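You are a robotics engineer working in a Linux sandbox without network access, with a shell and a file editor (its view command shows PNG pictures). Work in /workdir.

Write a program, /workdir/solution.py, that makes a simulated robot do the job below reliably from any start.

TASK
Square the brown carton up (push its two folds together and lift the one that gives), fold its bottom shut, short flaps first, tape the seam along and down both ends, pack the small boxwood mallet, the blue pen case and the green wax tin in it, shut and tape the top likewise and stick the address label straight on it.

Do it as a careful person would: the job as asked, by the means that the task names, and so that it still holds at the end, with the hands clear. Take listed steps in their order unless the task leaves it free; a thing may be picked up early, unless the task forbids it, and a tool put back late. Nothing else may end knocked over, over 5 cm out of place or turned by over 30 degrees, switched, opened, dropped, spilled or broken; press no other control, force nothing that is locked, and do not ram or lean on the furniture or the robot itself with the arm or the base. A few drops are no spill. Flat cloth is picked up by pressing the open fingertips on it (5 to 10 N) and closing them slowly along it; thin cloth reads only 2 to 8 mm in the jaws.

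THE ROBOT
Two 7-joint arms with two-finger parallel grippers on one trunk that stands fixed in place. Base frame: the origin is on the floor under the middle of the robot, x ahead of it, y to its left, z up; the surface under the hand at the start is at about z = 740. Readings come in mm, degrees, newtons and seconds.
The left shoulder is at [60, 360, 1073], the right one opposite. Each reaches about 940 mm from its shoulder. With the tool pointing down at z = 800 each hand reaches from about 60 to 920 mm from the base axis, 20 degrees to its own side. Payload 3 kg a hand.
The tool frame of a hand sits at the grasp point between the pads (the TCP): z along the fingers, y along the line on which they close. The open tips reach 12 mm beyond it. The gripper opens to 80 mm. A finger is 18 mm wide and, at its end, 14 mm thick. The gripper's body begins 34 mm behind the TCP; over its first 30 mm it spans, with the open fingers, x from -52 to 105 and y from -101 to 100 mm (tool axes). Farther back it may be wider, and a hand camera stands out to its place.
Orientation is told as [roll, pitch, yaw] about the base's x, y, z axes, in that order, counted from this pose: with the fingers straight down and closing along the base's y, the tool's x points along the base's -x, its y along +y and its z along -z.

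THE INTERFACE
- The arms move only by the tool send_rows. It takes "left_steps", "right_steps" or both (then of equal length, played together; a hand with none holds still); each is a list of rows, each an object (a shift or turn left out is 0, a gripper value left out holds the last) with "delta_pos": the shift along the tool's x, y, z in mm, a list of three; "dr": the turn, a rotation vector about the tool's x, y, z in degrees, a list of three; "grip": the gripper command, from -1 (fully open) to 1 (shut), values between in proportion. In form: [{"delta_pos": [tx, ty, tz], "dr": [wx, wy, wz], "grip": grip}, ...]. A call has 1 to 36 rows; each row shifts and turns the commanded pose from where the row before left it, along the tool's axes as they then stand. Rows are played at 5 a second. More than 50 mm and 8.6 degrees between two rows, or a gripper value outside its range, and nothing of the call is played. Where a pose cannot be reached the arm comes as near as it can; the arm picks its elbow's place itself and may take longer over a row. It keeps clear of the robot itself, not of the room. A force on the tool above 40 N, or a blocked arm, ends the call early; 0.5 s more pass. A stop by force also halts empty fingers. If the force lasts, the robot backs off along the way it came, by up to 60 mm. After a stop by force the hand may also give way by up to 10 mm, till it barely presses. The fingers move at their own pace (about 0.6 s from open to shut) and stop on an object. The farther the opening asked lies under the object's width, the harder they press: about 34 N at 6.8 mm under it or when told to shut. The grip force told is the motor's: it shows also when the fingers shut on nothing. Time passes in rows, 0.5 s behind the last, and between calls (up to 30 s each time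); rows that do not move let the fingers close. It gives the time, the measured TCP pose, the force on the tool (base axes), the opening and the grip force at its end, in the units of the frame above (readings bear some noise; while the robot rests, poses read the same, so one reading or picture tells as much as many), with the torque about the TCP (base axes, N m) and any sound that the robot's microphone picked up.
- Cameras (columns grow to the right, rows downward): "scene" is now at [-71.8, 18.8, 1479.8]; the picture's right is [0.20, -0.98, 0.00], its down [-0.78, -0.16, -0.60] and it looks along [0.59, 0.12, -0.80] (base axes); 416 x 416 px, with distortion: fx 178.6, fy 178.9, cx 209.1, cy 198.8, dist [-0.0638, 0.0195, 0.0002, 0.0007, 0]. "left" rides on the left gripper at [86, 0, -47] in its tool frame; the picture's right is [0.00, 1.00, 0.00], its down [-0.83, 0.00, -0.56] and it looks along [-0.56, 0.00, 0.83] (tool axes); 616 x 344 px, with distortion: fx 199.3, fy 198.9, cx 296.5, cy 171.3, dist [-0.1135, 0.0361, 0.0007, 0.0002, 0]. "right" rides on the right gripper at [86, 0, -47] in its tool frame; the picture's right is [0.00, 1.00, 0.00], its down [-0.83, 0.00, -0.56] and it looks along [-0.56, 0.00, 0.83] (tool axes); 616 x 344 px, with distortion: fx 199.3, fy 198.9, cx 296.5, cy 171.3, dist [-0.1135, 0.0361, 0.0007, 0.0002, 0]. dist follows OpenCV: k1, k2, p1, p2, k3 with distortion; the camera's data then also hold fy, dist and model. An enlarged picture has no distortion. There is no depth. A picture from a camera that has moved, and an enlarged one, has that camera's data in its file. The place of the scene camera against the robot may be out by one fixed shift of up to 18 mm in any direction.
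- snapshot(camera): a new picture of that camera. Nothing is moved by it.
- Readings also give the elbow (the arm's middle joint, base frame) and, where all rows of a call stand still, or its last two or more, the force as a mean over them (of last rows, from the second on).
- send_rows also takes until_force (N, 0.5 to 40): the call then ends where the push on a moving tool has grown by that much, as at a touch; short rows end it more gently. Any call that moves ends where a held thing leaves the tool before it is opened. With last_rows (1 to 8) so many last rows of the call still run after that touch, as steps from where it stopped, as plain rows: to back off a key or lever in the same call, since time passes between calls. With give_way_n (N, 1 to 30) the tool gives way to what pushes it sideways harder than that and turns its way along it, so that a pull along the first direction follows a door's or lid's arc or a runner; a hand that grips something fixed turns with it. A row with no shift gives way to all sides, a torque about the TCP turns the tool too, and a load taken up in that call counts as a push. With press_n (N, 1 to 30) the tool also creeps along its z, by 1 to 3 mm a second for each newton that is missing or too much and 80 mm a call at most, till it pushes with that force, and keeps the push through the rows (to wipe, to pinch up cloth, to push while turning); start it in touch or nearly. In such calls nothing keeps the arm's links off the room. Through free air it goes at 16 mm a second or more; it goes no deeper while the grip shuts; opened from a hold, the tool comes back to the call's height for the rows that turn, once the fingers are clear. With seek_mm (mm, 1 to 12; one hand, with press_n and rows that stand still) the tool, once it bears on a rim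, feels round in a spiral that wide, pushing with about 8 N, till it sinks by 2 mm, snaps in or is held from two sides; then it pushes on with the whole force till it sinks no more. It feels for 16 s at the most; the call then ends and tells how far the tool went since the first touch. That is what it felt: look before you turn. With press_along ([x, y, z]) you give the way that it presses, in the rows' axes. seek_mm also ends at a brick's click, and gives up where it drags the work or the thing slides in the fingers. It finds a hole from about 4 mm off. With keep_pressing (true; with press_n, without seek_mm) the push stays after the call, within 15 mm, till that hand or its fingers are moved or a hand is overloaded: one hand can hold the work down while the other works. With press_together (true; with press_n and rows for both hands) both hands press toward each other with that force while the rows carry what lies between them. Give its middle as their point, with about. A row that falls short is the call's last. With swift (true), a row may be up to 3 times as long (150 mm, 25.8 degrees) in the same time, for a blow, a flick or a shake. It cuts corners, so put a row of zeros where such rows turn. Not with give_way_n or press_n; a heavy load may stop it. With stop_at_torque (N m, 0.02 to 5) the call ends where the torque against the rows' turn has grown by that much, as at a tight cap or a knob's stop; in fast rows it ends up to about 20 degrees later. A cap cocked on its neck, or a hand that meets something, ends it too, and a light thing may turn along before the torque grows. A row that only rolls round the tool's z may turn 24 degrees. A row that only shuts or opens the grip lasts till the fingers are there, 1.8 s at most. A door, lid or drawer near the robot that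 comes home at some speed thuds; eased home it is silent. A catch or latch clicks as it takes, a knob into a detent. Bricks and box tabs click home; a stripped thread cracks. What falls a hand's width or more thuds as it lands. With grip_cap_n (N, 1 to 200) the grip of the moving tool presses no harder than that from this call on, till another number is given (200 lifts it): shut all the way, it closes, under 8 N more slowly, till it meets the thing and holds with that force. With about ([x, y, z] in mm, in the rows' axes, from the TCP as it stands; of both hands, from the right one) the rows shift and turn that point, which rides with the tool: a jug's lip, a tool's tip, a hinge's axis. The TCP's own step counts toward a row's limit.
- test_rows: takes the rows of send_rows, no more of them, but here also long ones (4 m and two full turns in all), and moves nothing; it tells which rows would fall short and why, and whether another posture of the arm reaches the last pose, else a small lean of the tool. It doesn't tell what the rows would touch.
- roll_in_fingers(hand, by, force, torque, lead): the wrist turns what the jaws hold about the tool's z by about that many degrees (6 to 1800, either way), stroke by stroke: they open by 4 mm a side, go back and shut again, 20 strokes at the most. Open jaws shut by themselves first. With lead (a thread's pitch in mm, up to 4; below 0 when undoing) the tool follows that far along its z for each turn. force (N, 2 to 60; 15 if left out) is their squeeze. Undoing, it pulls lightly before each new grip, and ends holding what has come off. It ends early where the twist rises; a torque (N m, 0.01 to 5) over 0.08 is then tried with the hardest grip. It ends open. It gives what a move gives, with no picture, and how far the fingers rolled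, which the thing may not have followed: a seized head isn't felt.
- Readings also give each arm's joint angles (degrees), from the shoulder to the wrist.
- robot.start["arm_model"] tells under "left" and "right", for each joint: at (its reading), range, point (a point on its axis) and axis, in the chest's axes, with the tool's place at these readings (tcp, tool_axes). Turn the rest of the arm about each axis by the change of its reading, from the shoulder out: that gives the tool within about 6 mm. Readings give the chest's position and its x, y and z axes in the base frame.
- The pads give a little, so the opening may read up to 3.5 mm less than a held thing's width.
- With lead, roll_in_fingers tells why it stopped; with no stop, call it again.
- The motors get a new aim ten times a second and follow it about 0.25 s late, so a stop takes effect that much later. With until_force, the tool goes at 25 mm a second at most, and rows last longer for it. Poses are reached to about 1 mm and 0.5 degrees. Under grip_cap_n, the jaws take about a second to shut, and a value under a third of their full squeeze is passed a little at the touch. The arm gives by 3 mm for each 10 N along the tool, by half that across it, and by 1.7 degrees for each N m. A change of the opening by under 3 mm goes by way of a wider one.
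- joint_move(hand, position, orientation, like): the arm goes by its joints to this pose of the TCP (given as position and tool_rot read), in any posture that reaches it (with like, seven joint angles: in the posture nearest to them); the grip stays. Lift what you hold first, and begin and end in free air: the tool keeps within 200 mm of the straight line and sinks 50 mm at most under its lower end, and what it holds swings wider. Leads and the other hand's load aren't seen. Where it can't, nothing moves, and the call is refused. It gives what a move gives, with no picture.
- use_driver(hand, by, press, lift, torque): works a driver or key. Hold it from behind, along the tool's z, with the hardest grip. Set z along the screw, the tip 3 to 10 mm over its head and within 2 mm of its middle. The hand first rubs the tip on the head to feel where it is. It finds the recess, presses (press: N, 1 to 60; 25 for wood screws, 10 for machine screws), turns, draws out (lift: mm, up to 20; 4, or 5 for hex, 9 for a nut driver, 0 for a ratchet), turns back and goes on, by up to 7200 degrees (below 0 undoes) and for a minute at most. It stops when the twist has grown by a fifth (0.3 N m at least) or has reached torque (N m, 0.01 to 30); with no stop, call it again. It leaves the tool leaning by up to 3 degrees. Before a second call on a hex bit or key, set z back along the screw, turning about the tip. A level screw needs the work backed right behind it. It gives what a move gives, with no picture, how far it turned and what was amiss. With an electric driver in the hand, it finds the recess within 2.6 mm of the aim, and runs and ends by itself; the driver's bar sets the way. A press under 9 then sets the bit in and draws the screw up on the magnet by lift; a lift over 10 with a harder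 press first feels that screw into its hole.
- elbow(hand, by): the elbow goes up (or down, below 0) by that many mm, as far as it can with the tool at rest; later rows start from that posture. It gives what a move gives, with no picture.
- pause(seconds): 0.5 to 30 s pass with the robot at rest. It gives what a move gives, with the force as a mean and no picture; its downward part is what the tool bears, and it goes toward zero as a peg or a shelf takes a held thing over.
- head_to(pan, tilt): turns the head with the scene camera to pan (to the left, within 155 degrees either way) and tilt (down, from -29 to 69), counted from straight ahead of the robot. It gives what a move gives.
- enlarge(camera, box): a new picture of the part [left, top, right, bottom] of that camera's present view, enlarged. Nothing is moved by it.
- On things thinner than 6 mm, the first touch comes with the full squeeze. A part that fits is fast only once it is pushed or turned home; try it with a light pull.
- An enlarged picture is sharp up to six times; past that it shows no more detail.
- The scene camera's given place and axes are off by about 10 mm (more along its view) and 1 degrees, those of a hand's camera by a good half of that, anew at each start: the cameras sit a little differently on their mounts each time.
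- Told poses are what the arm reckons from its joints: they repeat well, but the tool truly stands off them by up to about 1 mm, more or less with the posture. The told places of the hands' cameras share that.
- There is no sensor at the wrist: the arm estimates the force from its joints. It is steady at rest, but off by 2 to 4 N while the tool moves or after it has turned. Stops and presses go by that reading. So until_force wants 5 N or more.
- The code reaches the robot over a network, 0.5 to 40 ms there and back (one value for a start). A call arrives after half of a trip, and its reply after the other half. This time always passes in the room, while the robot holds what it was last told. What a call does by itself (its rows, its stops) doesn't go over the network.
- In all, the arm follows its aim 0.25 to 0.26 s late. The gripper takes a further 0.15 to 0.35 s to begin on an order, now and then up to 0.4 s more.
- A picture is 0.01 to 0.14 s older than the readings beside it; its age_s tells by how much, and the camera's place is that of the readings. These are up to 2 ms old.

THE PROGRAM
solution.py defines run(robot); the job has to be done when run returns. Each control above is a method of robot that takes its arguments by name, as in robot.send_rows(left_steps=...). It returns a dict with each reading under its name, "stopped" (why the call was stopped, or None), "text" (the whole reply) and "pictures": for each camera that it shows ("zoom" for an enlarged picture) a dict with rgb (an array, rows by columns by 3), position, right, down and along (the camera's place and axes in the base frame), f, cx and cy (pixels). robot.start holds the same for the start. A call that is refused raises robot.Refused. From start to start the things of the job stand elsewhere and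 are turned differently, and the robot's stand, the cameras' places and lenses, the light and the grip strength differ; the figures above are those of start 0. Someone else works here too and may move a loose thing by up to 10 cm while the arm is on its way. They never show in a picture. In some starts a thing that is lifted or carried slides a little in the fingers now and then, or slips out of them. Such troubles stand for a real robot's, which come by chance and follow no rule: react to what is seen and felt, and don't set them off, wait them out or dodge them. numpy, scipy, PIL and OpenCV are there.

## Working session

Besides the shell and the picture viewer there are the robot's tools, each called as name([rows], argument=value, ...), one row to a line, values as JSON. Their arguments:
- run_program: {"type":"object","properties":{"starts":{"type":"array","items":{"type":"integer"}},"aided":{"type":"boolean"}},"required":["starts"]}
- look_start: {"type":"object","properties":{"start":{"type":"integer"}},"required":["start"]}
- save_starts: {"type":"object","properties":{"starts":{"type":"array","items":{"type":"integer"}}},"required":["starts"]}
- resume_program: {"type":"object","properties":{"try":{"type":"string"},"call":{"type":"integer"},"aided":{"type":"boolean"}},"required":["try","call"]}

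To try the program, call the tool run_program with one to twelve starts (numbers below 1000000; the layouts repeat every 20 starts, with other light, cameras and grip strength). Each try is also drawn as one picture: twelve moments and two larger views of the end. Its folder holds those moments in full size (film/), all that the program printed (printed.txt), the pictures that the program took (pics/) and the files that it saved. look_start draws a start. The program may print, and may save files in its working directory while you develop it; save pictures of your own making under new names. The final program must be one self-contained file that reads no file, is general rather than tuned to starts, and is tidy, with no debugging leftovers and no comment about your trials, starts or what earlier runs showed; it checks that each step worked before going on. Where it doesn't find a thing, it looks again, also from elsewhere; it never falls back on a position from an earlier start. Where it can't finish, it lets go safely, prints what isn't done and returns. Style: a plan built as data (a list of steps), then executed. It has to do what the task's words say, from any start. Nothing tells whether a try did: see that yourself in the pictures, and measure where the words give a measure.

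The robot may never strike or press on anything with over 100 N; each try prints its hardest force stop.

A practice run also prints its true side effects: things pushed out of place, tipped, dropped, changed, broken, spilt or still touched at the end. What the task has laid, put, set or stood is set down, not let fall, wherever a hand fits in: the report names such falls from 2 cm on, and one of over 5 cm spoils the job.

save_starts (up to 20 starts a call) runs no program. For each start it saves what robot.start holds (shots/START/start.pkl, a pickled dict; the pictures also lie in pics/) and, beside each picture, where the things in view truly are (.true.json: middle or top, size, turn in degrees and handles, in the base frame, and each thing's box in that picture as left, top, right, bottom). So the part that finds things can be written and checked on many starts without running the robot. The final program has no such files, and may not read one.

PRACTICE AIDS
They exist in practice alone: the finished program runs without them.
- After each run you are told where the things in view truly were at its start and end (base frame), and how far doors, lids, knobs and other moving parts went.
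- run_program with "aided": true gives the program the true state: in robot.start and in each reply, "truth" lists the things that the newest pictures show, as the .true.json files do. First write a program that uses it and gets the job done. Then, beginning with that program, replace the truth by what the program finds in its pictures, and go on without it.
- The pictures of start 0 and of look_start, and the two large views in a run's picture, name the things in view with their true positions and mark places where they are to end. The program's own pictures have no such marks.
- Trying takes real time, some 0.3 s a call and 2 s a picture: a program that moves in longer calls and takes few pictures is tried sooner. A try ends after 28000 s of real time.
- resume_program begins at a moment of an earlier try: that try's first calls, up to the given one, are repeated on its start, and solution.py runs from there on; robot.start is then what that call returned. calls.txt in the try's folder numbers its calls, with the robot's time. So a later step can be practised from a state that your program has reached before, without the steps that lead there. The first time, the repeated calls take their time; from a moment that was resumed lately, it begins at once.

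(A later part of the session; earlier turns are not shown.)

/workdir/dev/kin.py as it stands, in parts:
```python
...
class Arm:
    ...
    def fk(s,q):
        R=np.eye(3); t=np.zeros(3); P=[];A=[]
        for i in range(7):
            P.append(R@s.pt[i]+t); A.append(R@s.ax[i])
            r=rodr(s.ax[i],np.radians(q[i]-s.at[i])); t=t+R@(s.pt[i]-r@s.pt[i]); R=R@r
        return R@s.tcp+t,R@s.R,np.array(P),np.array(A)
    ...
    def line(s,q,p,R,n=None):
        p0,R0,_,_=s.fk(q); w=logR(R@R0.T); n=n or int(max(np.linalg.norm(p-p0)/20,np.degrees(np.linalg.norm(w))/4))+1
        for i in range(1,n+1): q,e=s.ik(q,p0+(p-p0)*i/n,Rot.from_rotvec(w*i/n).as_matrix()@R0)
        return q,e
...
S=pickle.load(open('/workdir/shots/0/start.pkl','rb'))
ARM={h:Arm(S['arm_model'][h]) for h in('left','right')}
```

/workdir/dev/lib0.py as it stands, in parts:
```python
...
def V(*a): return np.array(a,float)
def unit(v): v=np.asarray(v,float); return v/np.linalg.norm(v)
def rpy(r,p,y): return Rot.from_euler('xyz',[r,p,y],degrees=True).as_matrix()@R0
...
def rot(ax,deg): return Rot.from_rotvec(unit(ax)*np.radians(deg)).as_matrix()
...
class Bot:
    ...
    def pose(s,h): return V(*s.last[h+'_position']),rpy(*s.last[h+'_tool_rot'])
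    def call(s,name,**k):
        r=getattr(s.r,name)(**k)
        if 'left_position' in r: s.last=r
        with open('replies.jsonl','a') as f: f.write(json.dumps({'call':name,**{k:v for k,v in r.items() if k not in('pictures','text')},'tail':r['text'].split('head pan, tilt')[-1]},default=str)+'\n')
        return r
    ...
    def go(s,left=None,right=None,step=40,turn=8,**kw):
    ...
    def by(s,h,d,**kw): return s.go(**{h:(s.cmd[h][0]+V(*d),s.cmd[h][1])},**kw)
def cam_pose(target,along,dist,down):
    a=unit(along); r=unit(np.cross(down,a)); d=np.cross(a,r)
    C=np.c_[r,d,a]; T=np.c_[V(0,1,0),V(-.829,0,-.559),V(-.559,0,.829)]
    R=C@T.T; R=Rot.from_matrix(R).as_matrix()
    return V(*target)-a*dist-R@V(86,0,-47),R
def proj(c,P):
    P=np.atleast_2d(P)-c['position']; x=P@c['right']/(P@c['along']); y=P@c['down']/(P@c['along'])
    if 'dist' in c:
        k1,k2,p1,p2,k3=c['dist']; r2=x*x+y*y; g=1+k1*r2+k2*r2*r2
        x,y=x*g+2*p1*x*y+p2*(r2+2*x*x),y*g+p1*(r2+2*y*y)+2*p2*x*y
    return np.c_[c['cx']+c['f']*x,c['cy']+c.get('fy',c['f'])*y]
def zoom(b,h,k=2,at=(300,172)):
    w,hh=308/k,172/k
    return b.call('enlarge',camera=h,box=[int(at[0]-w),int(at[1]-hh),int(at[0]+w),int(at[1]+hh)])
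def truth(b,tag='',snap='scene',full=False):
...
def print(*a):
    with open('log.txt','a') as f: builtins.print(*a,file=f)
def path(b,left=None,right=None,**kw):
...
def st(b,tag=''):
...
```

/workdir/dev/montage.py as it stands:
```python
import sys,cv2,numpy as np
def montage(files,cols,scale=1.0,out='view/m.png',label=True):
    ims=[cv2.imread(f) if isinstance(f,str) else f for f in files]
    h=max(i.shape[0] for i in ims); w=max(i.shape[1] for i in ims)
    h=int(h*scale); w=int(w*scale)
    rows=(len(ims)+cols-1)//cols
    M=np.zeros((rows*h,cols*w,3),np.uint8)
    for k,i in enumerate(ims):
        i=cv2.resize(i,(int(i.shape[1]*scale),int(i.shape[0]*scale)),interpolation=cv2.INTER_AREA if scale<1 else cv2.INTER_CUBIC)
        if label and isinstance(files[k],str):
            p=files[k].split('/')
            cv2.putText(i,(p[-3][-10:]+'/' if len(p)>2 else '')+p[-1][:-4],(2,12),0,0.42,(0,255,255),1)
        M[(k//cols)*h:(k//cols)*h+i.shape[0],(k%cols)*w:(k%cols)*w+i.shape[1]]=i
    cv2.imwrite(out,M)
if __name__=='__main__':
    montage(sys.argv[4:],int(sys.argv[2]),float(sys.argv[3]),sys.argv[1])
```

```bash
cd /workdir; cat $(dev/last)/log.txt | sed "s/'size'[^]]*]//; s/'name': //"; cat $(dev/last)/calls.txt | tail -22| tr '\n' ';'
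```

```text
     {'blue tape gun', 'centre': [419.0, -416.0, 769.0], , 'yaw': 10.0, 'tilt': 0, 'foot_top_z': [740.0, 798.0], 'handles': [[330.0, -449.0, 769.0]]}
 t5 l[409,317,1077] F[-2,0,0] g80 r[361,-444,769] F[0,-1,0] g52 C[410,-5,742] y-90 t0 lw:2.0 rw:2.0 
     q [-0.1, 14.3, -3.5, 165.0, 45.9, 1.0, -59.2] [218.2, -365.0, 1359.1] T [0.08, 0.03, -0.1] 0.0
 t7 l[410,317,1077] F[-2,0,0] g80 r[362,-444,769] F[0,-1,-1] g52 C[410,-5,742] y-90 t0 lw:2.0 rw:2.0 
[0.0, -1.0, -0.6]
     q [0.1, 14.3, -3.7, 165.1, 45.7, 1.1, -59.1] [218.2, -365.0, 1359.1] T [0.06, 0.04, -0.14] 0.0
 t9 l[410,317,1077] F[-1,0,2] g80 r[361,-444,769] F[-4,0,12] g22 C[410,-5,742] y-90 t0 lw:2.0 rw:2.0 
     q [0.5, 14.3, -4.1, 165.1, 45.3, 1.2, -58.8] [218.2, -365.0, 1359.1] T [0.52, -0.16, -0.11] 34.1
 t12 l[410,317,1077] F[-1,-1,0] g80 r[362,-444,789] F[-1,-1,-4] g22 C[410,-5,742] y-90 t0 lw:2.0 rw:2.0 
[-0.8, -0.7, -3.7]
     q [11.4, 8.7, -17.5, 167.8, 34.5, 4.8, -50.2] [188.0, -358.9, 1374.0] T [-0.11, 0.26, -0.22] 34.2
     {'blue tape gun', 'centre': [419.0, -416.0, 790.0], , 'yaw': 10.0, 'tilt': 0, 'foot_top_z': [760.0, 819.0], 'handles': [[330.0, -450.0, 789.0]]}
 t15 l[410,316,1077] F[0,0,0] g80 r[361,-444,990] F[-1,-1,-4] g22 C[410,-5,742] y-90 t0 lw:2.0 rw:2.0 
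     q [13.3, -42.2, -31.5, 165.0, -25.2, 55.7, -6.2] [-86.2, -438.9, 1353.9] T [-0.15, 0.24, -0.09] 34.2
     {'blue tape gun', 'centre': [419.0, -417.0, 991.0], , 'yaw': 10.0, 'tilt': 0, 'foot_top_z': [962.0, 1021.0], 'handles': [[330.0, -450.0, 991.0]]}
 t19 l[410,316,1077] F[-1,0,0] g80 r[412,-78,962] F[1,-1,-2] g22 C[410,-5,742] y-90 t0 lw:2.0 rw:2.0 
     q [65.7, -12.5, -30.2, 153.3, 43.9, 26.2, 11.9] [98.1, -375.9, 1397.0] T [0.09, 0.6, 0.04] 33.8
     {'blue tape gun', 'centre': [476.0, -77.0, 963.0], , 'yaw': -13.0, 'tilt': 30, 'foot_top_z': [889.0, 1038.0], 'handles': [[381.0, -71.0, 967.0]]}
 t21 l[410,316,1077] F[0,-1,2] g80 r[441,-85,1034] F[1,0,-1] g22 C[410,-5,742] y-90 t0 lw:2.0 rw:2.0 
     q [68.5, -19.7, -44.6, 150.0, 73.0, 42.3, -4.5] [95.0, -429.1, 1389.9] T [-0.01, 0.59, 0.09] 34.4
     {'blue tape gun', 'centre': [503.0, -94.0, 1020.0], , 'yaw': -16.0, 'tilt': 60, 'foot_top_z': [893.0, 1148.0], 'handles': [[413.0, -78.0, 1047.0]]}
 t23 l[410,316,1077] F[0,-1,1] g80 r[480,-150,1088] F[1,2,0] g22 C[410,-5,742] y-90 t0 lw:2.0 rw:2.0 
     q [72.7, -16.9, -69.5, 145.4, 82.5, 75.3, -4.3] [115.1, -444.0, 1384.0] T [-0.23, 0.54, 0.18] 33.5
     {'blue tape gun', 'centre': [536.0, -151.0, 1057.0], , 'yaw': 0.0, 'tilt': 90, 'foot_top_z': [905.0, 1210.0], 'handles': [[457.0, -151.0, 1111.0]]}
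     {'blue tape gun', 'centre': [536.0, -151.0, 1057.0], , 'yaw': 0.0, 'tilt': 90, 'foot_top_z': [905.0, 1210.0], 'handles': [[458.0, -151.0, 1111.0]]}
     {'blue tape gun', 'centre': [536.0, -151.0, 1057.0], , 'yaw': 0.0, 'tilt': 90, 'foot_top_z': [905.0, 1210.0], 'handles': [[458.0, -151.0, 1111.0]]}
 t24 l[410,316,1077] F[-1,0,1] g80 r[341,-101,991] F[1,0,-1] g22 C[410,-5,742] y-90 t0 lw:2.0 
     q [74.7, -19.5, -64.2, 166.3, 94.8, 69.3, -40.5] [113.0, -449.0, 1382.9] T [-0.2, 0.41, 0.16] 34.2
     {'blue tape gun', 'centre': [403.0, -101.0, 975.0], , 'yaw': 0.0, 'tilt': 90, 'foot_top_z': [844.0, 1106.0], 'handles': [[313.0, -101.0, 1006.0]]}
 t27 l[409,316,1077] F[-1,0,1] g80 r[427,-100,1053] F[2,0,0] g22 C[410,-5,742] y-90 t0 lw:2.0 
     q [75.2, -18.5, -64.1, 153.4, 90.6, 69.3, 3.1] [114.9, -442.8, 1384.0] T [-0.29, 0.36, 0.22] 34.0
     {'blue tape gun', 'centre': [473.0, -101.0, 1008.0], , 'yaw': 0.0, 'tilt': 90, 'foot_top_z': [844.0, 1173.0], 'handles': [[411.0, -101.0, 1081.0]]}
 t29 l[410,316,1077] F[0,1,1] g80 r[534,-101,1064] F[2,1,0] g22 C[410,-5,742] y-90 t0 lw:2.0 
     q [75.2, 16.9, -71.1, 135.2, 103.7, 99.0, 40.5] [165.1, -265.9, 1368.1] T [-0.39, 0.37, 0.27] 33.6
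     {'blue tape gun', 'centre': [551.0, -102.0, 1002.0], , 'yaw': -57.0, 'tilt': 90, 'foot_top_z': [848.0, 1156.0], 'handles': [[534.0, -101.0, 1095.0]]}
 t30 l[410,316,1077] F[-1,0,0] g80 r[631,-101,1020] F[1,0,0] g22 C[410,-5,742] y-90 t0 lw:2.0 
     q [53.5, 37.4, -54.6, 116.6, 113.7, 108.5, 74.4] [251.1, -215.0, 1295.0] T [-0.29, 0.31, 0.18] 34.5
     {'blue tape gun', 'centre': [615.0, -102.0, 956.0], , 'yaw': -179.0, 'tilt': 90, 'foot_top_z': [792.0, 1121.0], 'handles': [[647.0, -101.0, 1046.0]]}
1 3.1 s send_rows;2 3.1 s snapshot;3 5.2 s send_rows;4 6.8 s pause;5 8.6 s send_rows;6 10.8 s send_rows;7 12.4 s pause;8 15.1 s send_rows;9 15.1 s snapshot;10 19.0 s send_rows;11 20.9 s send_rows;12 22.6 s send_rows;13 22.6 s snapshot;14 22.6 s snapshot;15 24.4 s send_rows;16 26.8 s send_rows;17 28.6 s send_rows;18 30.4 s send_rows;
```

```bash
cd /workdir; cat >> dev/lib0.py <<'E'
def gunpose(roller,u,w,gu=-62):
    u=unit(u); w=unit(w); v=np.cross(w,u)
    return V(*roller)+u*(gu-141.5)+v*(-17+50.5),np.c_[-u,v,-w]
def szoom(b,P,half=45):
    c=b.scene if hasattr(b,'scene') else None
    if c is None: c=b.scene=b.call('snapshot',camera='scene')['pictures']['scene']
    x,y=proj(c,V(*P))[0]
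    return b.call('enlarge',camera='scene',box=[int(x-half),int(y-half),int(x+half),int(y+half)])
def ft(b,h='right'):
    l=b.last; g=[t for t in l.get('truth',[]) if 'tape' in t['name']]
    print('      F',l[h+'_wrist_force'],'T',l[h+'_wrist_torque'],'gap',l[h+'_finger_gap'],[(t['name'][5:],t['centre']) for t in g])
E
cat dev/lib0.py > solution.py; cat >> solution.py <<'E'
def run(robot):
    b=Bot(robot)
    W=V(0,-1,0)
    def G(x,z,pitch,y=-130): return gunpose((x,y,z),rot(W,-pitch)@V(1,0,0),W)
    b.go(left=(V(410,90,900),rpy(0,0,-90),-.5),right=G(510,800,120)); 
    b.go(left=(V(410,90,770),rpy(0,0,-90)))
    b.by('left',(0,0,-30),step=3,until_force=8); b.by('left',(0,0,-5)); st(b); ft(b)
    b.go(right=G(510,755,120),step=3,until_force=5); st(b); ft(b)
    b.go(right=G(510,763,120),step=3); st(b); ft(b)
    szoom(b,(480,-130,780))
    for x in(490,460,430): b.go(right=G(x,763,120),step=5); st(b); ft(b)
    b.go(right=G(430,763,90),step=10,turn=4); st(b); ft(b)
    b.go(right=G(400,763,90),step=5); st(b); ft(b)
    b.go(right=G(370,783,90),step=5); st(b); ft(b)
    b.go(right=G(340,803,90),step=5); st(b); ft(b)
    szoom(b,(430,-130,780))
    b.by('left',(0,0,100))
    b.go(left=cam_pose((420,-130,770),(0,-.85,-.5),260,(0,0,1))); st(b); zoom(b,'left',2.5)
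E
```

```text
(no output)
```

resume_program(try="runs/012_start0", call=18, aided=true)

```text
start 0: the program ran to its end; ended at 59 s after 19 calls; force stops 0; side effects: order gun is still touched; picture: runs/013_start0/film.png
truly, at the start (base frame, mm): brown carton middle [410.0, -5.0, 742.0], turned -90.0 degrees; small boxwood mallet middle [299.0, 252.0, 765.0], turned 0.0 degrees; brown carton inside top [365.0, -5.0, 828.0], turned -90.0 degrees; blue pen case middle [463.0, 255.0, 752.0], turned -88.0 degrees; green wax tin middle [385.0, 210.0, 752.0], turned -90.0 degrees; address label middle [570.0, 235.0, 815.0], turned -90.0 degrees; brown carton left wall middle [410.0, 30.0, 749.0], turned to 2.0 degrees (shut 90.0, open 0.0); brown carton left bottom flap middle [320.0, 30.0, 749.0], turned to 0.0 degrees (shut 90.0, open 0.0); brown carton left top flap middle [500.0, 30.0, 749.0], turned to 0.0 degrees (shut 90.0, open 0.0); brown carton front bottom flap middle [316.0, -5.0, 742.0], turned to 0.0 degrees (shut 90.0, open 0.0); brown carton front top flap middle [504.0, -5.0, 742.0], turned to 0.0 degrees (shut 90.0, open 0.0); brown carton back wall middle [410.0, -175.0, 752.0], turned to 178.0 degrees (shut 90.0, open 0.0); label feeder middle [596.0, 235.0, 777.0], turned -90.0 degrees; brown carton back bottom flap middle [316.0, -175.0, 752.0], turned to 0.0 degrees (shut 90.0, open 0.0); brown carton back top flap middle [504.0, -175.0, 752.0], turned to 0.0 degrees (shut 90.0, open 0.0)
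truly, at the end (base frame, mm): brown carton middle [410.0, -5.0, 742.0], turned -90.0 degrees; small boxwood mallet middle [299.0, 252.0, 765.0], turned 0.0 degrees; brown carton inside top [366.0, -5.0, 828.0], turned -90.0 degrees; blue pen case middle [463.0, 255.0, 752.0], turned -88.0 degrees; green wax tin middle [385.0, 210.0, 752.0], turned -90.0 degrees; address label middle [570.0, 235.0, 815.0], turned -90.0 degrees; blue tape gun middle [391.0, -131.0, 941.0], turned 18.0 degrees; brown carton left wall middle [411.0, 30.0, 749.0], turned to 2.0 degrees (shut 90.0, open 0.0); brown carton left top flap middle [500.0, 30.0, 749.0], turned to 0.0 degrees (shut 90.0, open 0.0); brown carton front top flap middle [504.0, -5.0, 742.0], turned to 0.0 degrees (shut 90.0, open 0.0); brown carton left bottom flap middle [321.0, 31.0, 749.0], turned to 0.0 degrees (shut 90.0, open 0.0); brown carton front bottom flap middle [317.0, -5.0, 742.0], turned to 0.0 degrees (shut 90.0, open 0.0); brown carton back wall middle [410.0, -175.0, 752.0], turned to 178.0 degrees (shut 90.0, open 0.0); brown carton back top flap middle [504.0, -175.0, 751.0], turned to 0.4 degrees (shut 90.0, open 0.0); brown carton back bottom flap middle [316.0, -174.0, 752.0], turned to 0.0 degrees (shut 90.0, open 0.0); label feeder middle [596.0, 235.0, 777.0], turned -90.0 degrees
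truly, parts that move: brown carton left wall turns from 90 (shut) to 0 (open) degrees: 2 at the start, 2 to 2 on the way, 2 at the end; brown carton left bottom flap turns from 90 (shut) to 0 (open) degrees: 0 at the start, 0 to 0 on the way, 0 at the end; brown carton left top flap turns from 90 (shut) to 0 (open) degrees: 0 at the start, 0 to 0 on the way, 0 at the end; brown carton front bottom flap turns from 90 (shut) to 0 (open) degrees: 0 at the start, 0 to 0 on the way, 0 at the end; brown carton front top flap turns from 90 (shut) to 0 (open) degrees: 0 at the start, 0 to 0 on the way, 0 at the end; brown carton back wall turns from 90 (shut) to 0 (open) degrees: 178 at the start, 178 to 178 on the way, 178 at the end; brown carton back bottom flap turns from 90 (shut) to 0 (open) degrees: 0 at the start, 0 to 0 on the way, 0 at the end; brown carton back top flap turns from 90 (shut) to 0 (open) degrees: 0 at the start, 0 to 0.5 on the way, 0.4 at the end
```

```bash
cd /workdir; cat $(dev/last)/log.txt; cat $(dev/last)/calls.txt | tail -3| tr '\n' ';';  python3 dev/montage.py view/m.png 3 1 $(dev/last)/pics/*zoom.png
```

```text
 t38 l[409,91,760] F[-3,5,12] g60 r[640,-129,960] F[2,-2,0] g22 C[410,-5,742] y-90 t0 lw:2.0 
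      F [2.0, -2.2, -0.4] T [-0.38, 0.28, 0.25] gap 22.0 [('tape gun', [623.0, -129.0, 897.0])]
 t41 l[409,90,760] F[-2,1,1] g60 r[640,-129,923] F[0,2,-4] g22 C[410,-5,742] y-90 t0 lw:2.0 in row 14 (right hand): the force on the tool changed by as much as
      F [-0.1, 2.4, -3.7] T [0.03, -0.05, 0.0] gap 22.0 [('tape gun', [622.0, -129.0, 860.0])]
 t42 l[409,90,760] F[-1,1,2] g60 r[641,-130,923] F[1,3,2] g22 C[410,-5,742] y-90 t0 lw:2.0 
      F [0.7, 3.2, 2.3] T [-0.02, 0.54, 0.01] gap 22.0 [('tape gun', [624.0, -130.0, 860.0])]
 t43 l[409,90,760] F[-1,1,1] g60 r[621,-130,923] F[0,2,3] g22 C[410,-5,742] y-90 t0 lw:2.0 
      F [-0.4, 2.2, 2.6] T [-0.09, 0.65, -0.11] gap 22.0 [('tape gun', [604.0, -130.0, 860.0])]
 t45 l[409,90,760] F[-1,1,2] g60 r[591,-130,923] F[2,2,4] g22 C[410,-5,742] y-90 t0 lw:2.0 
      F [1.6, 2.5, 4.3] T [0.03, 0.78, 0.05] gap 22.0 [('tape gun', [573.0, -131.0, 860.0])]
 t47 l[409,90,760] F[-1,2,1] g60 r[562,-130,922] F[1,2,4] g22 C[410,-5,742] y-90 t0 lw:2.0 
      F [1.1, 2.5, 4.4] T [-0.13, 0.74, 0.03] gap 22.0 [('tape gun', [544.0, -130.0, 860.0])]
   RESYNC left 5.0 0.2
 t49 l[409,90,760] F[-1,1,0] g60 r[463,-130,965] F[1,2,3] g23 C[410,-5,742] y-90 t0 lw:2.0 
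      F [0.9, 2.3, 3.2] T [0.07, 0.18, 0.04] gap 23.0 [('tape gun', [476.0, -131.0, 902.0])]
 t51 l[409,90,760] F[-2,0,1] g60 r[434,-130,965] F[1,2,4] g23 C[410,-5,742] y-90 t0 lw:2.0 
      F [1.4, 1.9, 4.4] T [0.16, 0.28, 0.0] gap 23.0 [('tape gun', [446.0, -130.0, 902.0])]
 t54 l[409,90,760] F[-1,2,0] g60 r[404,-131,983] F[0,2,-3] g22 C[410,-5,742] y-90 t0 lw:2.0 
      F [0.3, 2.1, -3.4] T [0.12, 0.03, 0.04] gap 22.0 [('tape gun', [421.0, -131.0, 922.0])]
 t56 l[409,90,760] F[0,0,1] g60 r[373,-130,1003] F[1,3,-4] g22 C[410,-5,742] y-90 t0 lw:2.0 
      F [1.0, 2.6, -4.5] T [0.04, -0.01, 0.02] gap 22.0 [('tape gun', [391.0, -131.0, 941.0])]
 t59 l[420,-4,896] F[-1,2,1] g60 r[373,-130,1003] F[0,2,-4] g22 C[410,-5,742] y-90 t0 lw:2.0 
35 57.2 s send_rows;36 58.6 s send_rows;37 58.6 s enlarge;
```

View /workdir/view/m.png

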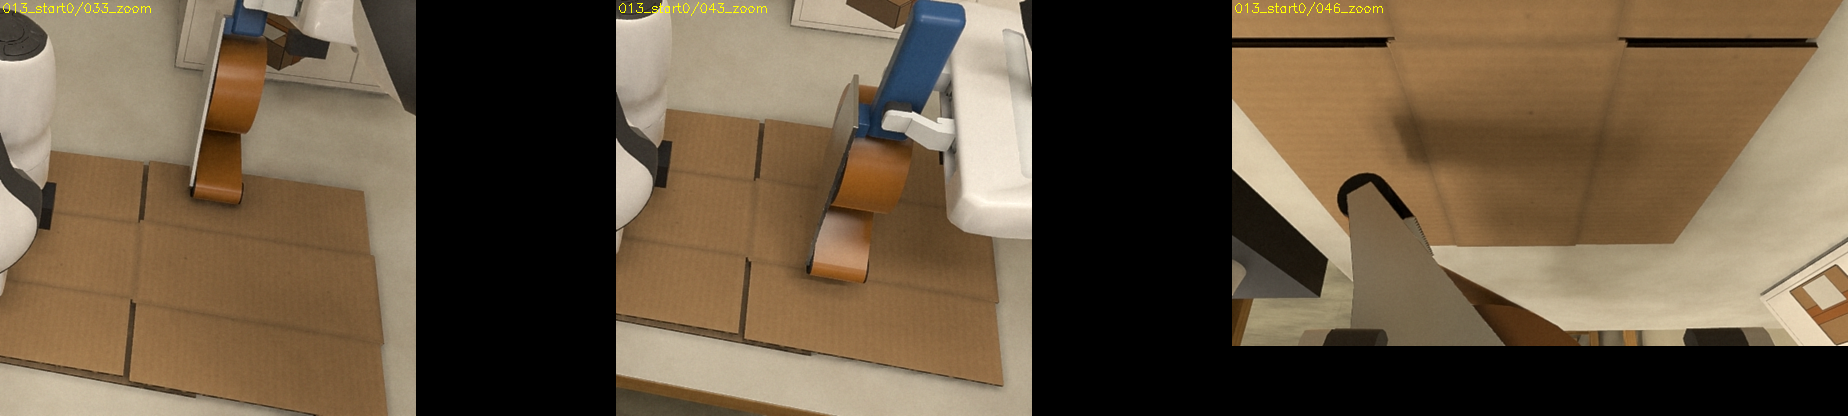

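```bash
cd /workdir
python3 - <<'E'
import sys; sys.path.insert(0,'dev')
from kin import *
from lib0 import rpy
import json
np.set_printoptions(precision=1,suppress=True,linewidth=150)
for run,h in(('012','right'),('013','left')):
    A=ARM[h]; q=np.array(S[h+'_joint angles'])
    for l in open(f'runs/{run}_start0/replies.jsonl'):
        r=json.loads(l)
        if r['call']!='send_rows': continue
        q1=np.array(r[h+'_joint angles']); p=np.array(r[h+'_position']); R=rpy(*r[h+'_tool_rot'])
        if np.abs(q1-q).max()<3: continue
        qq,e=A.line(q,p,R)
        print(q1,qq-q1,'fkerr',np.linalg.norm(A.fk(q1)[0]-p).round(1)); q=q1
E
```

```text
[  9.2 -21.4 -31.2 170.9 -22.3  29.6 -10.5] [ 0.4 -0.1 -0.5 -0.  -0.5  0.1  0.4] fkerr 0.1
[ -0.1  14.3  -3.5 165.   45.9   1.  -59.2] [ 1.   0.1 -0.7 -0.2  1.4  0.3 -1.1] fkerr 0.8
[ 11.4   8.7 -17.5 167.8  34.5   4.8 -50.1] [ 0.7  0.  -0.6 -0.1  0.4  0.1 -0.4] fkerr 0.8
[ 13.3 -42.2 -31.5 165.  -25.2  55.7  -6.2] [-1.8  0.6  1.9  0.2  1.6 -0.6 -1.2] fkerr 0.2
[ 65.7 -12.5 -30.2 153.3  43.9  26.2  11.9] [ 0.2  0.  -0.2 -0.  -0.  -0.   0. ] fkerr 0.3
[ 68.5 -19.7 -44.6 150.   73.   42.3  -4.5] [ 0.9 -0.3 -0.8  0.  -0.2 -0.4  0.1] fkerr 0.3
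[ 72.7 -16.9 -69.5 145.4  82.5  75.3  -4.3] [-1.6  1.3  1.4 -0.1  0.7  1.2 -0.1] fkerr 0.6
[ 74.7 -19.5 -64.2 166.3  94.8  69.3 -40.5] [ 0.4 -0.3 -0.4  0.  -0.1 -0.3  0. ] fkerr 0.4
[ 75.2 -18.5 -64.1 153.4  90.6  69.3   3.1] [ 0.1 -0.2 -0.1 -0.  -0.  -0.1  0. ] fkerr 0.7
[ 75.2  16.9 -71.1 135.2 103.7  99.   40.5] [-0.2 -0.3  0.2  0.1 -0.1 -0.2 -0. ] fkerr 0.4
[ 53.5  37.4 -54.6 116.6 113.7 108.5  74.4] [ 0.6  0.5 -0.8  0.   0.5  0.5  0.3] fkerr 0.6
[ 29.1  -0.2   8.6 148.3   0.3  32.  -52.6] [ 0.1  0.  -0.2 -0.  -0.   0.   0. ] fkerr 0.4
[ 31.1  22.1   4.9 146.1  -8.3  12.3 -46.2] [ 0.4 -0.1 -0.3 -0.1  0.4 -0.  -0.3] fkerr 1.1
[ 26.3   6.1  10.9 148.8  -2.1  25.1 -50.9] [ 0.9  0.1 -0.9  0.   0.3 -0.1 -0.3] fkerr 0.7
[ 18.9   8.8  27.2 142.1  50.7  17.7 -92.1] [ 0.1 -0.  -0.1  0.   0.  -0.   0. ] fkerr 0.3
```

```bash
cd /workdir
cat >> dev/lib0.py <<'E'
def J(b):
    print('       q',*[f"{h[0]}{np.round(b.last[h+'_joint angles']).astype(int).tolist()} e{np.round(b.last[h+'_elbow']).astype(int).tolist()}".replace(', ',',') for h in('left','right')])
E
cat dev/lib0.py > solution.py; cat >> solution.py <<'E'
def run(robot):
    b=Bot(robot)
    RL=rpy(0,0,-90); RR=rpy(0,0,90)
    b.go(left=(V(410,130,850),RL,-.5),right=(V(410,-312,850),RR,-.5))
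    b.go(left=(V(410,130,753),RL),right=(V(410,-312,753.5),RR),step=20)
    b.by('right',(0,25,0),step=2,until_force=6); st(b,'touch')
    b.cmd['left']=b.pose('left')
    pl=V(410,b.cmd['left'][0][1],753); pr=V(410,b.cmd['right'][0][1],753.5); s=V(0,9,0); m=V(80,0,0)
    b.go(left=(pl-s/4,RL),right=(pr+s/4,RR),step=3)
    pl+=m; pr+=m
    b.go(left=(pl-s/4,RL),right=(pr+s/4,RR),step=20); st(b,'mv')
    b.go(left=(pl-s,RL),right=(pr+s,RR),step=2); st(b,'sq')
    def sq(th): return s*np.interp(th,[4,12,30],[1,.4,.1])
    def fold(th):
        t=np.radians(th); back=max(0,43-56/np.tan(t),43-94/np.tan(t))
        return (pr+V(0,170-170*np.cos(t)-3*np.sin(t)-back,170*np.sin(t)-6-np.interp(th,[8,60],[0,5]))+sq(th),RR)
    for A in([2.5,3,3.5,4,5,6],[7,8,10,12,14,17,20],range(23,70,3),range(71,101,3)):
        path(b,right=[fold(t) for t in A],left=[(pl-sq(t),RL) for t in A]); st(b,A[-1])
    b.call('pause',seconds=1); st(b); b.call('pause',seconds=20); st(b); J(b)
    path(b,right=[(fold(t)[0]+V(0,-5,0),RR) for t in range(95,40,-4)]); st(b)
    b.go(left=(pl+V(0,10,60),RL),right=(b.cmd['right'][0]+V(0,-50,10),RR)); st(b)
    b.go(left=(V(480,300,1050),RL),right=(V(400,-250,1000),RR)); st(b)
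    T=truth(b); c=V(*T['back bottom flap']['pivot']); h=c[2]-740; yg=(c[1]+T['inside']['top'][1])/2; xp=c[0]+51+136
    def Gp(psi): t=np.radians(psi); return V(xp-262*np.cos(t)+h*np.sin(t),yg,740+262*np.sin(t)+h*np.cos(t))
    R=rot((0,1,0),-45)@RR
    b.go(right=(Gp(0)+V(-30,0,-15)-R[:,1]*40-R[:,2]*30,R,-1)); st(b); J(b)
    b.go(right=(Gp(0)+V(-30,0,-15)-R[:,1]*40,R),step=15)
    b.go(right=(Gp(0)+V(-5,0,-15)-R[:,1]*40,R),step=10); st(b,'hook'); J(b)
    path(b,right=[(Gp(a)-R[:,1]*np.interp(a,[10,45],[40,6]),R,np.interp(a,[10,45],[-1,.7])) for a in range(0,46,3)]); st(b)
    b.go(right=(Gp(45),R,1)); st(b,'pinch')
    b.call('snapshot',camera='scene')
    path(b,right=[(Gp(a)+V(-(a-45)*3,0,min(10,a-45)),rot((0,1,0),a-90)@RR) for a in range(48,91,3)]); st(b); J(b)
    b.by('right',(0,0,-10),step=3); st(b)
    truth(b,full=True)
E
```

```text
(no output)
```

run_program(starts=[0], aided=true)

```text
start 0: the program ran to its end; ended at 63 s after 25 calls; force stops 1, the hardest at 40 N; side effects: order box back bottom is still touched; picture: runs/014_start0/film.png
truly, at the start (base frame, mm): brown carton middle [410.0, -5.0, 742.0], turned -90.0 degrees; small boxwood mallet middle [299.0, 252.0, 765.0], turned 0.0 degrees; brown carton inside top [365.0, -5.0, 828.0], turned -90.0 degrees; blue pen case middle [463.0, 255.0, 752.0], turned -88.0 degrees; green wax tin middle [385.0, 210.0, 752.0], turned -90.0 degrees; address label middle [570.0, 235.0, 815.0], turned -90.0 degrees; brown carton left wall middle [410.0, 30.0, 749.0], turned to 2.0 degrees (shut 90.0, open 0.0); brown carton left bottom flap middle [320.0, 30.0, 749.0], turned to 0.0 degrees (shut 90.0, open 0.0); brown carton left top flap middle [500.0, 30.0, 749.0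], turned to 0.0 degrees (shut 90.0, open 0.0); brown carton front bottom flap middle [316.0, -5.0, 742.0], turned to 0.0 degrees (shut 90.0, open 0.0); brown carton front top flap middle [504.0, -5.0, 742.0], turned to 0.0 degrees (shut 90.0, open 0.0); brown carton back wall middle [410.0, -175.0, 752.0], turned to 178.0 degrees (shut 90.0, open 0.0); label feeder middle [596.0, 235.0, 777.0], turned -90.0 degrees; brown carton back bottom flap middle [316.0, -175.0, 752.0], turned to 0.0 degrees (shut 90.0, open 0.0); brown carton back top flap middle [504.0, -175.0, 752.0], turned to 0.0 degrees (shut 90.0, open 0.0)
truly, at the end (base frame, mm): brown carton middle [474.0, -47.0, 881.0], turned -90.0 degrees; small boxwood mallet middle [299.0, 252.0, 765.0], turned 0.0 degrees; brown carton inside top [559.0, -49.0, 928.0], turned -90.0 degrees; blue pen case middle [463.0, 255.0, 752.0], turned -88.0 degrees; green wax tin middle [385.0, 210.0, 752.0], turned -90.0 degrees; address label middle [570.0, 235.0, 815.0], turned -90.0 degrees; brown carton back bottom flap middle [612.0, -152.0, 975.0], turned to -1.4 degrees (shut 90.0, open 0.0); brown carton left bottom flap middle [542.0, 20.0, 976.0], turned to 0.0 degrees (shut 90.0, open 0.0); brown carton back wall middle [614.0, -148.0, 881.0], turned to 126.8 degrees (shut 90.0, open 0.0); brown carton front bottom flap middle [471.0, -51.0, 975.0], turned to 0.3 degrees (shut 90.0, open 0.0); brown carton right bottom flap middle [540.0, -223.0, 966.0], turned to 0.1 degrees (shut 90.0, open 0.0); brown carton left wall middle [545.0, 24.0, 886.0], turned to 53.2 degrees (shut 90.0, open 0.0); brown carton right wall middle [543.0, -219.0, 876.0], turned to 53.2 degrees (shut 90.0, open 0.0); brown carton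 back top flap middle [617.0, -144.0, 788.0], turned to -0.0 degrees (shut 90.0, open 0.0); brown carton left top flap middle [548.0, 28.0, 797.0], turned to -1.0 degrees (shut 90.0, open 0.0); brown carton right top flap middle [546.0, -215.0, 786.0], turned to 0.1 degrees (shut 90.0, open 0.0)
truly, parts that move: brown carton left wall turns from 90 (shut) to 0 (open) degrees: 2 at the start, 2 to 98.8 on the way, 53.2 at the end; brown carton left bottom flap turns from 90 (shut) to 0 (open) degrees: 0 at the start, 0 to 0 on the way, 0 at the end; brown carton left top flap turns from 90 (shut) to 0 (open) degrees: 0 at the start, -1 to 0 on the way, -1 at the end; brown carton front bottom flap turns from 90 (shut) to 0 (open) degrees: 0 at the start, 0 to 0.3 on the way, 0.3 at the end; brown carton front top flap turns from 90 (shut) to 0 (open) degrees: 0 at the start, 0 to 3.1 on the way, 3.1 at the end; brown carton back wall turns from 90 (shut) to 0 (open) degrees: 178 at the start, 81.2 to 178 on the way, 126.8 at the end; brown carton back bottom flap turns from 90 (shut) to 0 (open) degrees: 0 at the start, -4.1 to 0 on the way, -1.4 at the end; brown carton back top flap turns from 90 (shut) to 0 (open) degrees: 0 at the start, 0 to 0 on the way, -0 at the end
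```

```bash
cd /workdir; cat $(dev/last)/log.txt | grep -v -e mallet -e 'pen case' -e ' tin' -e label -e leaflet -e 'top flap' | sed "s/'handles[^]]*]]//; s/\.0//g"; cat $(dev/last)/calls.txt | tail -3| tr '\n' ';';  python3 dev/montage.py view/m.png 3 1 $(ls $(dev/last)/pics/*scene.png | tail -3)
```

```text
touch t7 l[409,132,753] F[2,-1,-3] g60 r[410,-297,753] F[-1,-1,-1] g60 C[411,2,742] y-90 t0 lw:2 in row 11 (right hand): the force on the tool changed by as much as
mv t10 l[489,131,752] F[2,-1,-3] g60 r[489,-298,753] F[0,1,0] g60 C[491,1,742] y-90 t0 lw:2 in row 4 (right hand): the force on the tool passed its limit at 40
sq t11 l[489,132,752] F[2,20,-2] g60 r[490,-296,753] F[-2,-23,2] g60 C[491,3,742] y-90 t0 lw:2 
6 t13 l[490,132,752] F[2,18,-2] g60 r[490,-296,765] F[-1,-19,0] g60 C[492,3,742] y-90 t0 lw:6 
20 t15 l[490,134,752] F[1,8,0] g60 r[490,-288,804] F[-1,-10,0] g60 C[492,3,744] y-90 t1 lw:16.7 
68 t18 l[491,137,757] F[1,14,6] g60 r[490,-217,900] F[1,-10,2] g60 C[493,-2,744] y-90 t1 lw:59.7 
98 t21 l[490,133,754] F[0,6,1] g60 r[490,-164,912] F[-1,-8,2] g60 C[492,-55,742] y-90 t0 lw:98.8 
 t23 l[491,133,754] F[2,5,0] g60 r[490,-164,912] F[-1,-6,2] g60 C[492,-55,742] y-90 t0 lw:98.7 
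 t43 l[491,133,754] F[2,5,0] g60 r[490,-164,912] F[-1,-6,2] g60 C[492,-55,742] y-90 t0 lw:98.6 
       q l[20,28,6,138,-6,13,-59] e[266,275,1312] r[45,3,-21,142,1,35,-66] e[145,-315,1385]
 t46 l[490,132,753] F[2,-1,-3] g60 r[490,-258,860] F[0,1,2] g60 C[491,-29,742] y-90 t0 lw:55.6 
 t47 l[489,143,812] F[3,-2,-3] g60 r[490,-307,870] F[0,1,1] g60 C[491,-29,742] y-90 t0 lw:41.4 
 t49 l[479,301,1050] F[3,-3,-2] g60 r[400,-250,999] F[0,0,0] g60 C[491,-29,742] y-90 t0 lw:41.4 
 C[491, -29, 742] y-90 t0 bb:0 bt:0 bw:138.6 fb:0.3 lb:0 lt:0 lw:41.4 rb:0.1 
 t51 l[479,301,1050] F[1,-2,-1] g60 r[343,-92,892] F[0,-1,0] g80 C[491,-29,742] y-90 t0 lw:41.4 
       q l[8,-20,0,144,0,56,-82] e[29,365,1398] r[-12,-15,62,161,-99,22,56] e[34,-280,1389]
hook t53 l[479,301,1050] F[2,-1,-3] g60 r[390,-93,871] F[0,1,-1] g80 C[491,-29,742] y-90 t0 lw:41.4 
       q l[8,-20,0,144,0,56,-82] e[29,365,1398] r[-18,3,61,155,-112,33,57] e[136,-309,1387]
 t57 l[479,301,1050] F[2,-2,-2] g60 r[530,-93,1013] F[-1,0,-2] g13 C[527,-41,830] y-84 t42 bb:-1.1 ft:1.6 lw:48.1 
pinch t58 l[479,301,1050] F[2,-1,-2] g60 r[526,-93,1009] F[0,0,-1] g3 C[530,-33,830] y-88 t40 bb:-4.1 ft:3.1 lt:-1 lw:47 
 t62 l[479,301,1050] F[2,-2,-4] g60 r[610,-93,1012] F[-1,0,0] g3 C[473,-48,884] y-90 t87 bb:-2.7 lt:-1 lw:54.2 rw:54.2 
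       q l[8,-20,0,144,0,56,-82] e[29,365,1398] r[-8,17,37,109,-13,57,-56] e[222,-334,1355]
 t63 l[479,301,1050] F[2,-3,-4] g60 r[611,-92,1006] F[-1,2,5] g3 C[474,-47,881] y-90 t88 bb:-1.4 lt:-1 lw:53.2 rw:53.2 
 C[474, -47, 881] y-90 t88 bb:-1.4 bt:-0 bw:126.8 fb:0.3 lb:0 lt:-1 lw:53.2 rb:0.1 rt:0.1 rw:53.2 
      brown carton {'centre': [474, -47, 881], 'yaw': -90, 'tilt': 88}
      inside {'yaw': -90}
      back bottom flap {'centre': [612, -152, 975], , 'axis': [0, -1, -04], 'pivot': [613, -150, 932]}
      left bottom flap {'centre': [542, 20, 976], , 'axis': [0.8, -0.6, 0], 'pivot': [543, 22, 933]}
      back wall {'centre': [614, -148, 881], 'axis': [-03, -04, 1], 'pivot': [613, -268, 876]}
      front bottom flap {'centre': [471, -51, 975], , 'axis': [0, 1, 04], 'pivot': [472, -49, 932]}
      right bottom flap {'centre': [540, -223, 966], , 'axis': [-0.8, 0.6, 0], 'pivot': [542, -221, 923]}
      left wall {'centre': [545, 24, 886], 'axis': [-03, -04, 1], 'pivot': [612, -28, 886]}
      right wall {'centre': [543, -219, 876], 'axis': [-03, -04, 1], 'pivot': [476, -167, 876]}
23 61.9 s send_rows;24 63.2 s send_rows;25 63.3 s snapshot;
```

View /workdir/view/m.png

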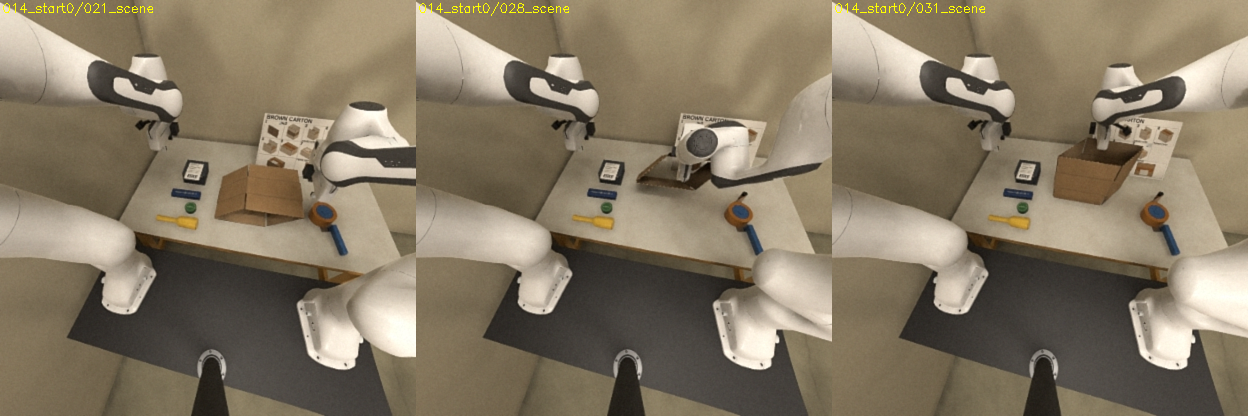

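```bash
cd /workdir
cat dev/lib0.py > solution.py; cat >> solution.py <<'E'
def run(robot):
    b=Bot(robot)
    RR=rpy(0,0,90)
    b.go(right=(V(540,-50,1012),rot((1,0,0),-2)@RR),step=15); b.by('right',(0,0,-12),step=3); st(b)
    b.go(right=(*b.cmd['right'],0)); b.by('right',(0,0,70)); st(b)
    T=truth(b); C=(V(*T['brown carton']['centre'])+V(*T['back wall']['centre']))/2; C[2]=740+136+47; th0=T['left wall']['now']
    Q=rot((0,0,1),T['brown carton']['yaw']+90); e1=Q@V(0,1,0); e2=Q@V(1,0,0); Z=V(0,0,1)
    def hand(sg,ph,out=0,up=0):
        th=np.radians(np.interp(ph,[0,70],[th0,90])); f=np.radians(ph); r=np.interp(ph,[0,90],[55,50])
        s=np.sin(th)*e2-np.cos(th)*e1; n=-sg*(np.sin(th)*e1+np.cos(th)*e2)
        P=C+sg*120*e1+s*(-50 if sg>0 else -8)+n*(r*np.sin(f)-3.5*np.cos(f)-out)+Z*(r*np.cos(f)+3.5*np.sin(f)+up)
        R=Q@rot((1,0,0),-sg*12)@rpy(0,22,0)
        return P-R@V(0,-sg*53,12),R,-1
    b.go(left=hand(1,0,25,80),right=hand(-1,0,25,80)); b.go(left=hand(1,0,25),right=hand(-1,0,25)); st(b); J(b)
    truth(b)
    for A in([-15,-10,-5,0,5,10,15,20,25,30],range(35,61,5),range(65,81,5),range(83,93,3),range(95,121,5)):
        path(b,left=[hand(1,a) for a in A],right=[hand(-1,a) for a in A]); st(b,A[-1])
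        if A[-1] in(60,92): szoom(b,C,50)
    for A in(range(115,89,-5),range(85,59,-5),range(55,19,-5)):
        path(b,left=[hand(1,a) for a in A],right=[hand(-1,a) for a in A]); st(b,A[-1])
    szoom(b,C,50)
E
```

```text
(no output)
```

resume_program(try="runs/014_start0", call=25, aided=true)

```text
start 0: the program ran to its end; ended at 86 s after 20 calls; force stops 3, the hardest at 55 N; side effects: order box left bottom is still touched; picture: runs/015_start0/film.png
truly, at the start (base frame, mm): brown carton middle [410.0, -5.0, 742.0], turned -90.0 degrees; small boxwood mallet middle [299.0, 252.0, 765.0], turned 0.0 degrees; brown carton inside top [365.0, -5.0, 828.0], turned -90.0 degrees; blue pen case middle [463.0, 255.0, 752.0], turned -88.0 degrees; green wax tin middle [385.0, 210.0, 752.0], turned -90.0 degrees; address label middle [570.0, 235.0, 815.0], turned -90.0 degrees; brown carton left wall middle [410.0, 30.0, 749.0], turned to 2.0 degrees (shut 90.0, open 0.0); brown carton left bottom flap middle [320.0, 30.0, 749.0], turned to 0.0 degrees (shut 90.0, open 0.0); brown carton left top flap middle [500.0, 30.0, 749.0], turned to 0.0 degrees (shut 90.0, open 0.0); brown carton front bottom flap middle [316.0, -5.0, 742.0], turned to 0.0 degrees (shut 90.0, open 0.0); brown carton front top flap middle [504.0, -5.0, 742.0], turned to 0.0 degrees (shut 90.0, open 0.0); brown carton back wall middle [410.0, -175.0, 752.0], turned to 178.0 degrees (shut 90.0, open 0.0); label feeder middle [596.0, 235.0, 777.0], turned -90.0 degrees; brown carton back bottom flap middle [316.0, -175.0, 752.0], turned to 0.0 degrees (shut 90.0, open 0.0); brown carton back top flap middle [504.0, -175.0, 752.0], turned to 0.0 degrees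 (shut 90.0, open 0.0)
truly, at the end (base frame, mm): brown carton middle [443.0, 33.0, 871.0], turned -28.0 degrees; small boxwood mallet middle [299.0, 252.0, 765.0], turned 0.0 degrees; brown carton inside top [480.0, 103.0, 928.0], turned -28.0 degrees; blue pen case middle [463.0, 255.0, 752.0], turned -88.0 degrees; green wax tin middle [385.0, 210.0, 752.0], turned -90.0 degrees; address label middle [570.0, 235.0, 815.0], turned -90.0 degrees; brown carton left bottom flap middle [416.0, 73.0, 965.0], turned to 4.4 degrees (shut 90.0, open 0.0); brown carton left wall middle [423.0, 88.0, 877.0], turned to 24.4 degrees (shut 90.0, open 0.0); brown carton front bottom flap middle [433.0, 15.0, 962.0], turned to -10.0 degrees (shut 90.0, open 0.0); brown carton left top flap middle [429.0, 99.0, 788.0], turned to 1.1 degrees (shut 90.0, open 0.0); brown carton back bottom flap middle [608.0, 15.0, 975.0], turned to -1.3 degrees (shut 90.0, open 0.0); brown carton front top flap middle [439.0, 24.0, 781.0], turned to -32.5 degrees (shut 90.0, open 0.0); brown carton right bottom flap middle [629.0, -39.0, 966.0], turned to 1.4 degrees (shut 90.0, open 0.0); brown carton back wall middle [614.0, 26.0, 882.0], turned to 155.6 degrees (shut 90.0, open 0.0); brown carton right wall middle [635.0, -28.0, 877.0], turned to 24.4 degrees (shut 90.0, open 0.0); label feeder middle [596.0, 235.0, 777.0], turned -90.0 degrees
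truly, parts that move: brown carton left wall turns from 90 (shut) to 0 (open) degrees: 2 at the start, 2 to 98.8 on the way, 24.4 at the end; brown carton left bottom flap turns from 90 (shut) to 0 (open) degrees: 0 at the start, 0 to 16.2 on the way, 4.4 at the end; brown carton left top flap turns from 90 (shut) to 0 (open) degrees: 0 at the start, -1 to 1.1 on the way, 1.1 at the end; brown carton front bottom flap turns from 90 (shut) to 0 (open) degrees: 0 at the start, -21.2 to 0.3 on the way, -10 at the end; brown carton front top flap turns from 90 (shut) to 0 (open) degrees: 0 at the start, -68.4 to 3.1 on the way, -32.5 at the end; brown carton back wall turns from 90 (shut) to 0 (open) degrees: 178 at the start, 81.2 to 178 on the way, 155.6 at the end; brown carton back bottom flap turns from 90 (shut) to 0 (open) degrees: 0 at the start, -8.9 to 0 on the way, -1.3 at the end; brown carton back top flap turns from 90 (shut) to 0 (open) degrees: 0 at the start, -0.6 to 1.4 on the way, 1.4 at the end
```

```bash
cd /workdir; cat > dev/out <<'E'
#!/bin/bash
cd /workdir; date; R=$(dev/last); sed "s/\.0\b//g" $R/log.txt | cut -c1-${2:-220}; tail -1 $R/calls.txt; ls $R/pics/*zoom.png >/dev/null 2>&1 && python3 dev/montage.py view/m.png ${1:-3} 1 $R/pics/*zoom.png
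E
chmod +x dev/out; dev/out
```

```text
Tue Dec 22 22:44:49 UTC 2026
 t66 l[479,301,1050] F[2,-3,-3] g60 r[540,-49,1001] F[1,3,6] g3 C[406,-1,878] y-90 t89 bt:-0.6 lt:-1 lw:50.6 rw:50.6 
 t69 l[480,301,1050] F[2,-2,-2] g60 r[539,-51,1067] F[-1,2,0] g40 C[408,0,876] y-90 t90 lt:-1 lw:50.4 rw:50.4 
 C[408, 0, 876] y-90 t90 bb:-0.5 bt:-0.5 bw:129.6 fb:0.3 lb:0 lt:-1 lw:50.4 rb:0.1 rw:50.4 
   RESYNC right 5.8 1
 t73 l[460,174,978] F[-1,-1,1] g80 r[457,-244,979] F[1,1,2] g80 C[408,0,876] y-90 t90 lt:-1 lw:50.4 rw:50.4 
       q l[7,-1,11,133,19,68,6] e[132,335,1391] r[-17,-5,27,136,18,70,-2] e[117,-338,1394]
 C[408, 0, 876] y-90 t90 bb:-0.5 bw:129.6 fb:0.3 lb:0 lt:-1 lw:50.4 rb:0.1 rt:0.1 rw:50.4 
30 t75 l[426,118,971] F[-2,3,3] g80 r[483,-203,971] F[0,-1,3] g80 C[426,-35,876] y-63 t90 bb:-1.8 fb:-1 ft:1 lb:4.1 lt:-1 lw:48.7 rb:5.4 rw:48.7 
60 t77 l[428,89,958] F[-4,21,18] g77 r[486,-192,964] F[10,-24,29] g78 C[437,-33,876] y-61 t90 bb:-8.9 fb:-13.9 ft:-7.3 lb:16.2 lt:-1 lw:27.7 rb:10.9 rw:27.7 
80 t78 l[431,88,959] F[0,0,5] g80 r[488,-192,965] F[3,-1,6] g80 C[431,-40,876] y-52 t90 bb:-1 fb:-2.6 ft:-1.2 lb:4 lt:-1 lw:25.7 rb:1.6 rw:25.7 in row 2 (right hand): the force on the tool passed its limit at 42
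92 t79 l[433,81,958] F[-1,0,3] g80 r[490,-191,965] F[0,-1,3] g80 C[422,-54,877] y-42 t91 bb:-1 bt:1.2 fb:-2.1 lb:3.2 lt:-1 lw:22.6 rb:1 rw:22.6 in row 2 (right hand): the force on the tool passed its limit at 55
120 t80 l[430,75,899] F[-1,0,3] g80 r[472,-183,901] F[1,2,6] g80 C[444,29,854] y-32 t55 bb:-2.5 bt:1.4 fb:-21.2 ft:-68.4 lb:4.3 lt:1.1 lw:2.1 rb:2.7 rw:2.1 
90 t82 l[430,70,924] F[-1,0,1] g80 r[473,-178,926] F[2,0,3] g80 C[437,21,864] y-32 t60 bb:-1.4 bt:1.4 fb:-15.4 ft:-52.3 lb:4.3 lt:1.1 lw:7 rb:1.6 rw:7 
60 t84 l[427,82,950] F[-1,-1,1] g80 r[477,-184,950] F[1,1,1] g80 C[430,10,871] y-31 t67 bb:-1.3 bt:1.4 fb:-10.1 ft:-33.7 lb:4.3 lt:1.1 lw:17.2 rb:1.4 rw:17.2 
20 t86 l[430,130,973] F[-1,0,2] g80 r[481,-211,974] F[1,1,4] g80 C[443,33,871] y-28 t81 bb:-1.3 fb:-10 ft:-32.5 lb:4.4 lt:1.1 lw:24.4 rb:1.4 rw:24.4 
45 86.1 s enlarge
```

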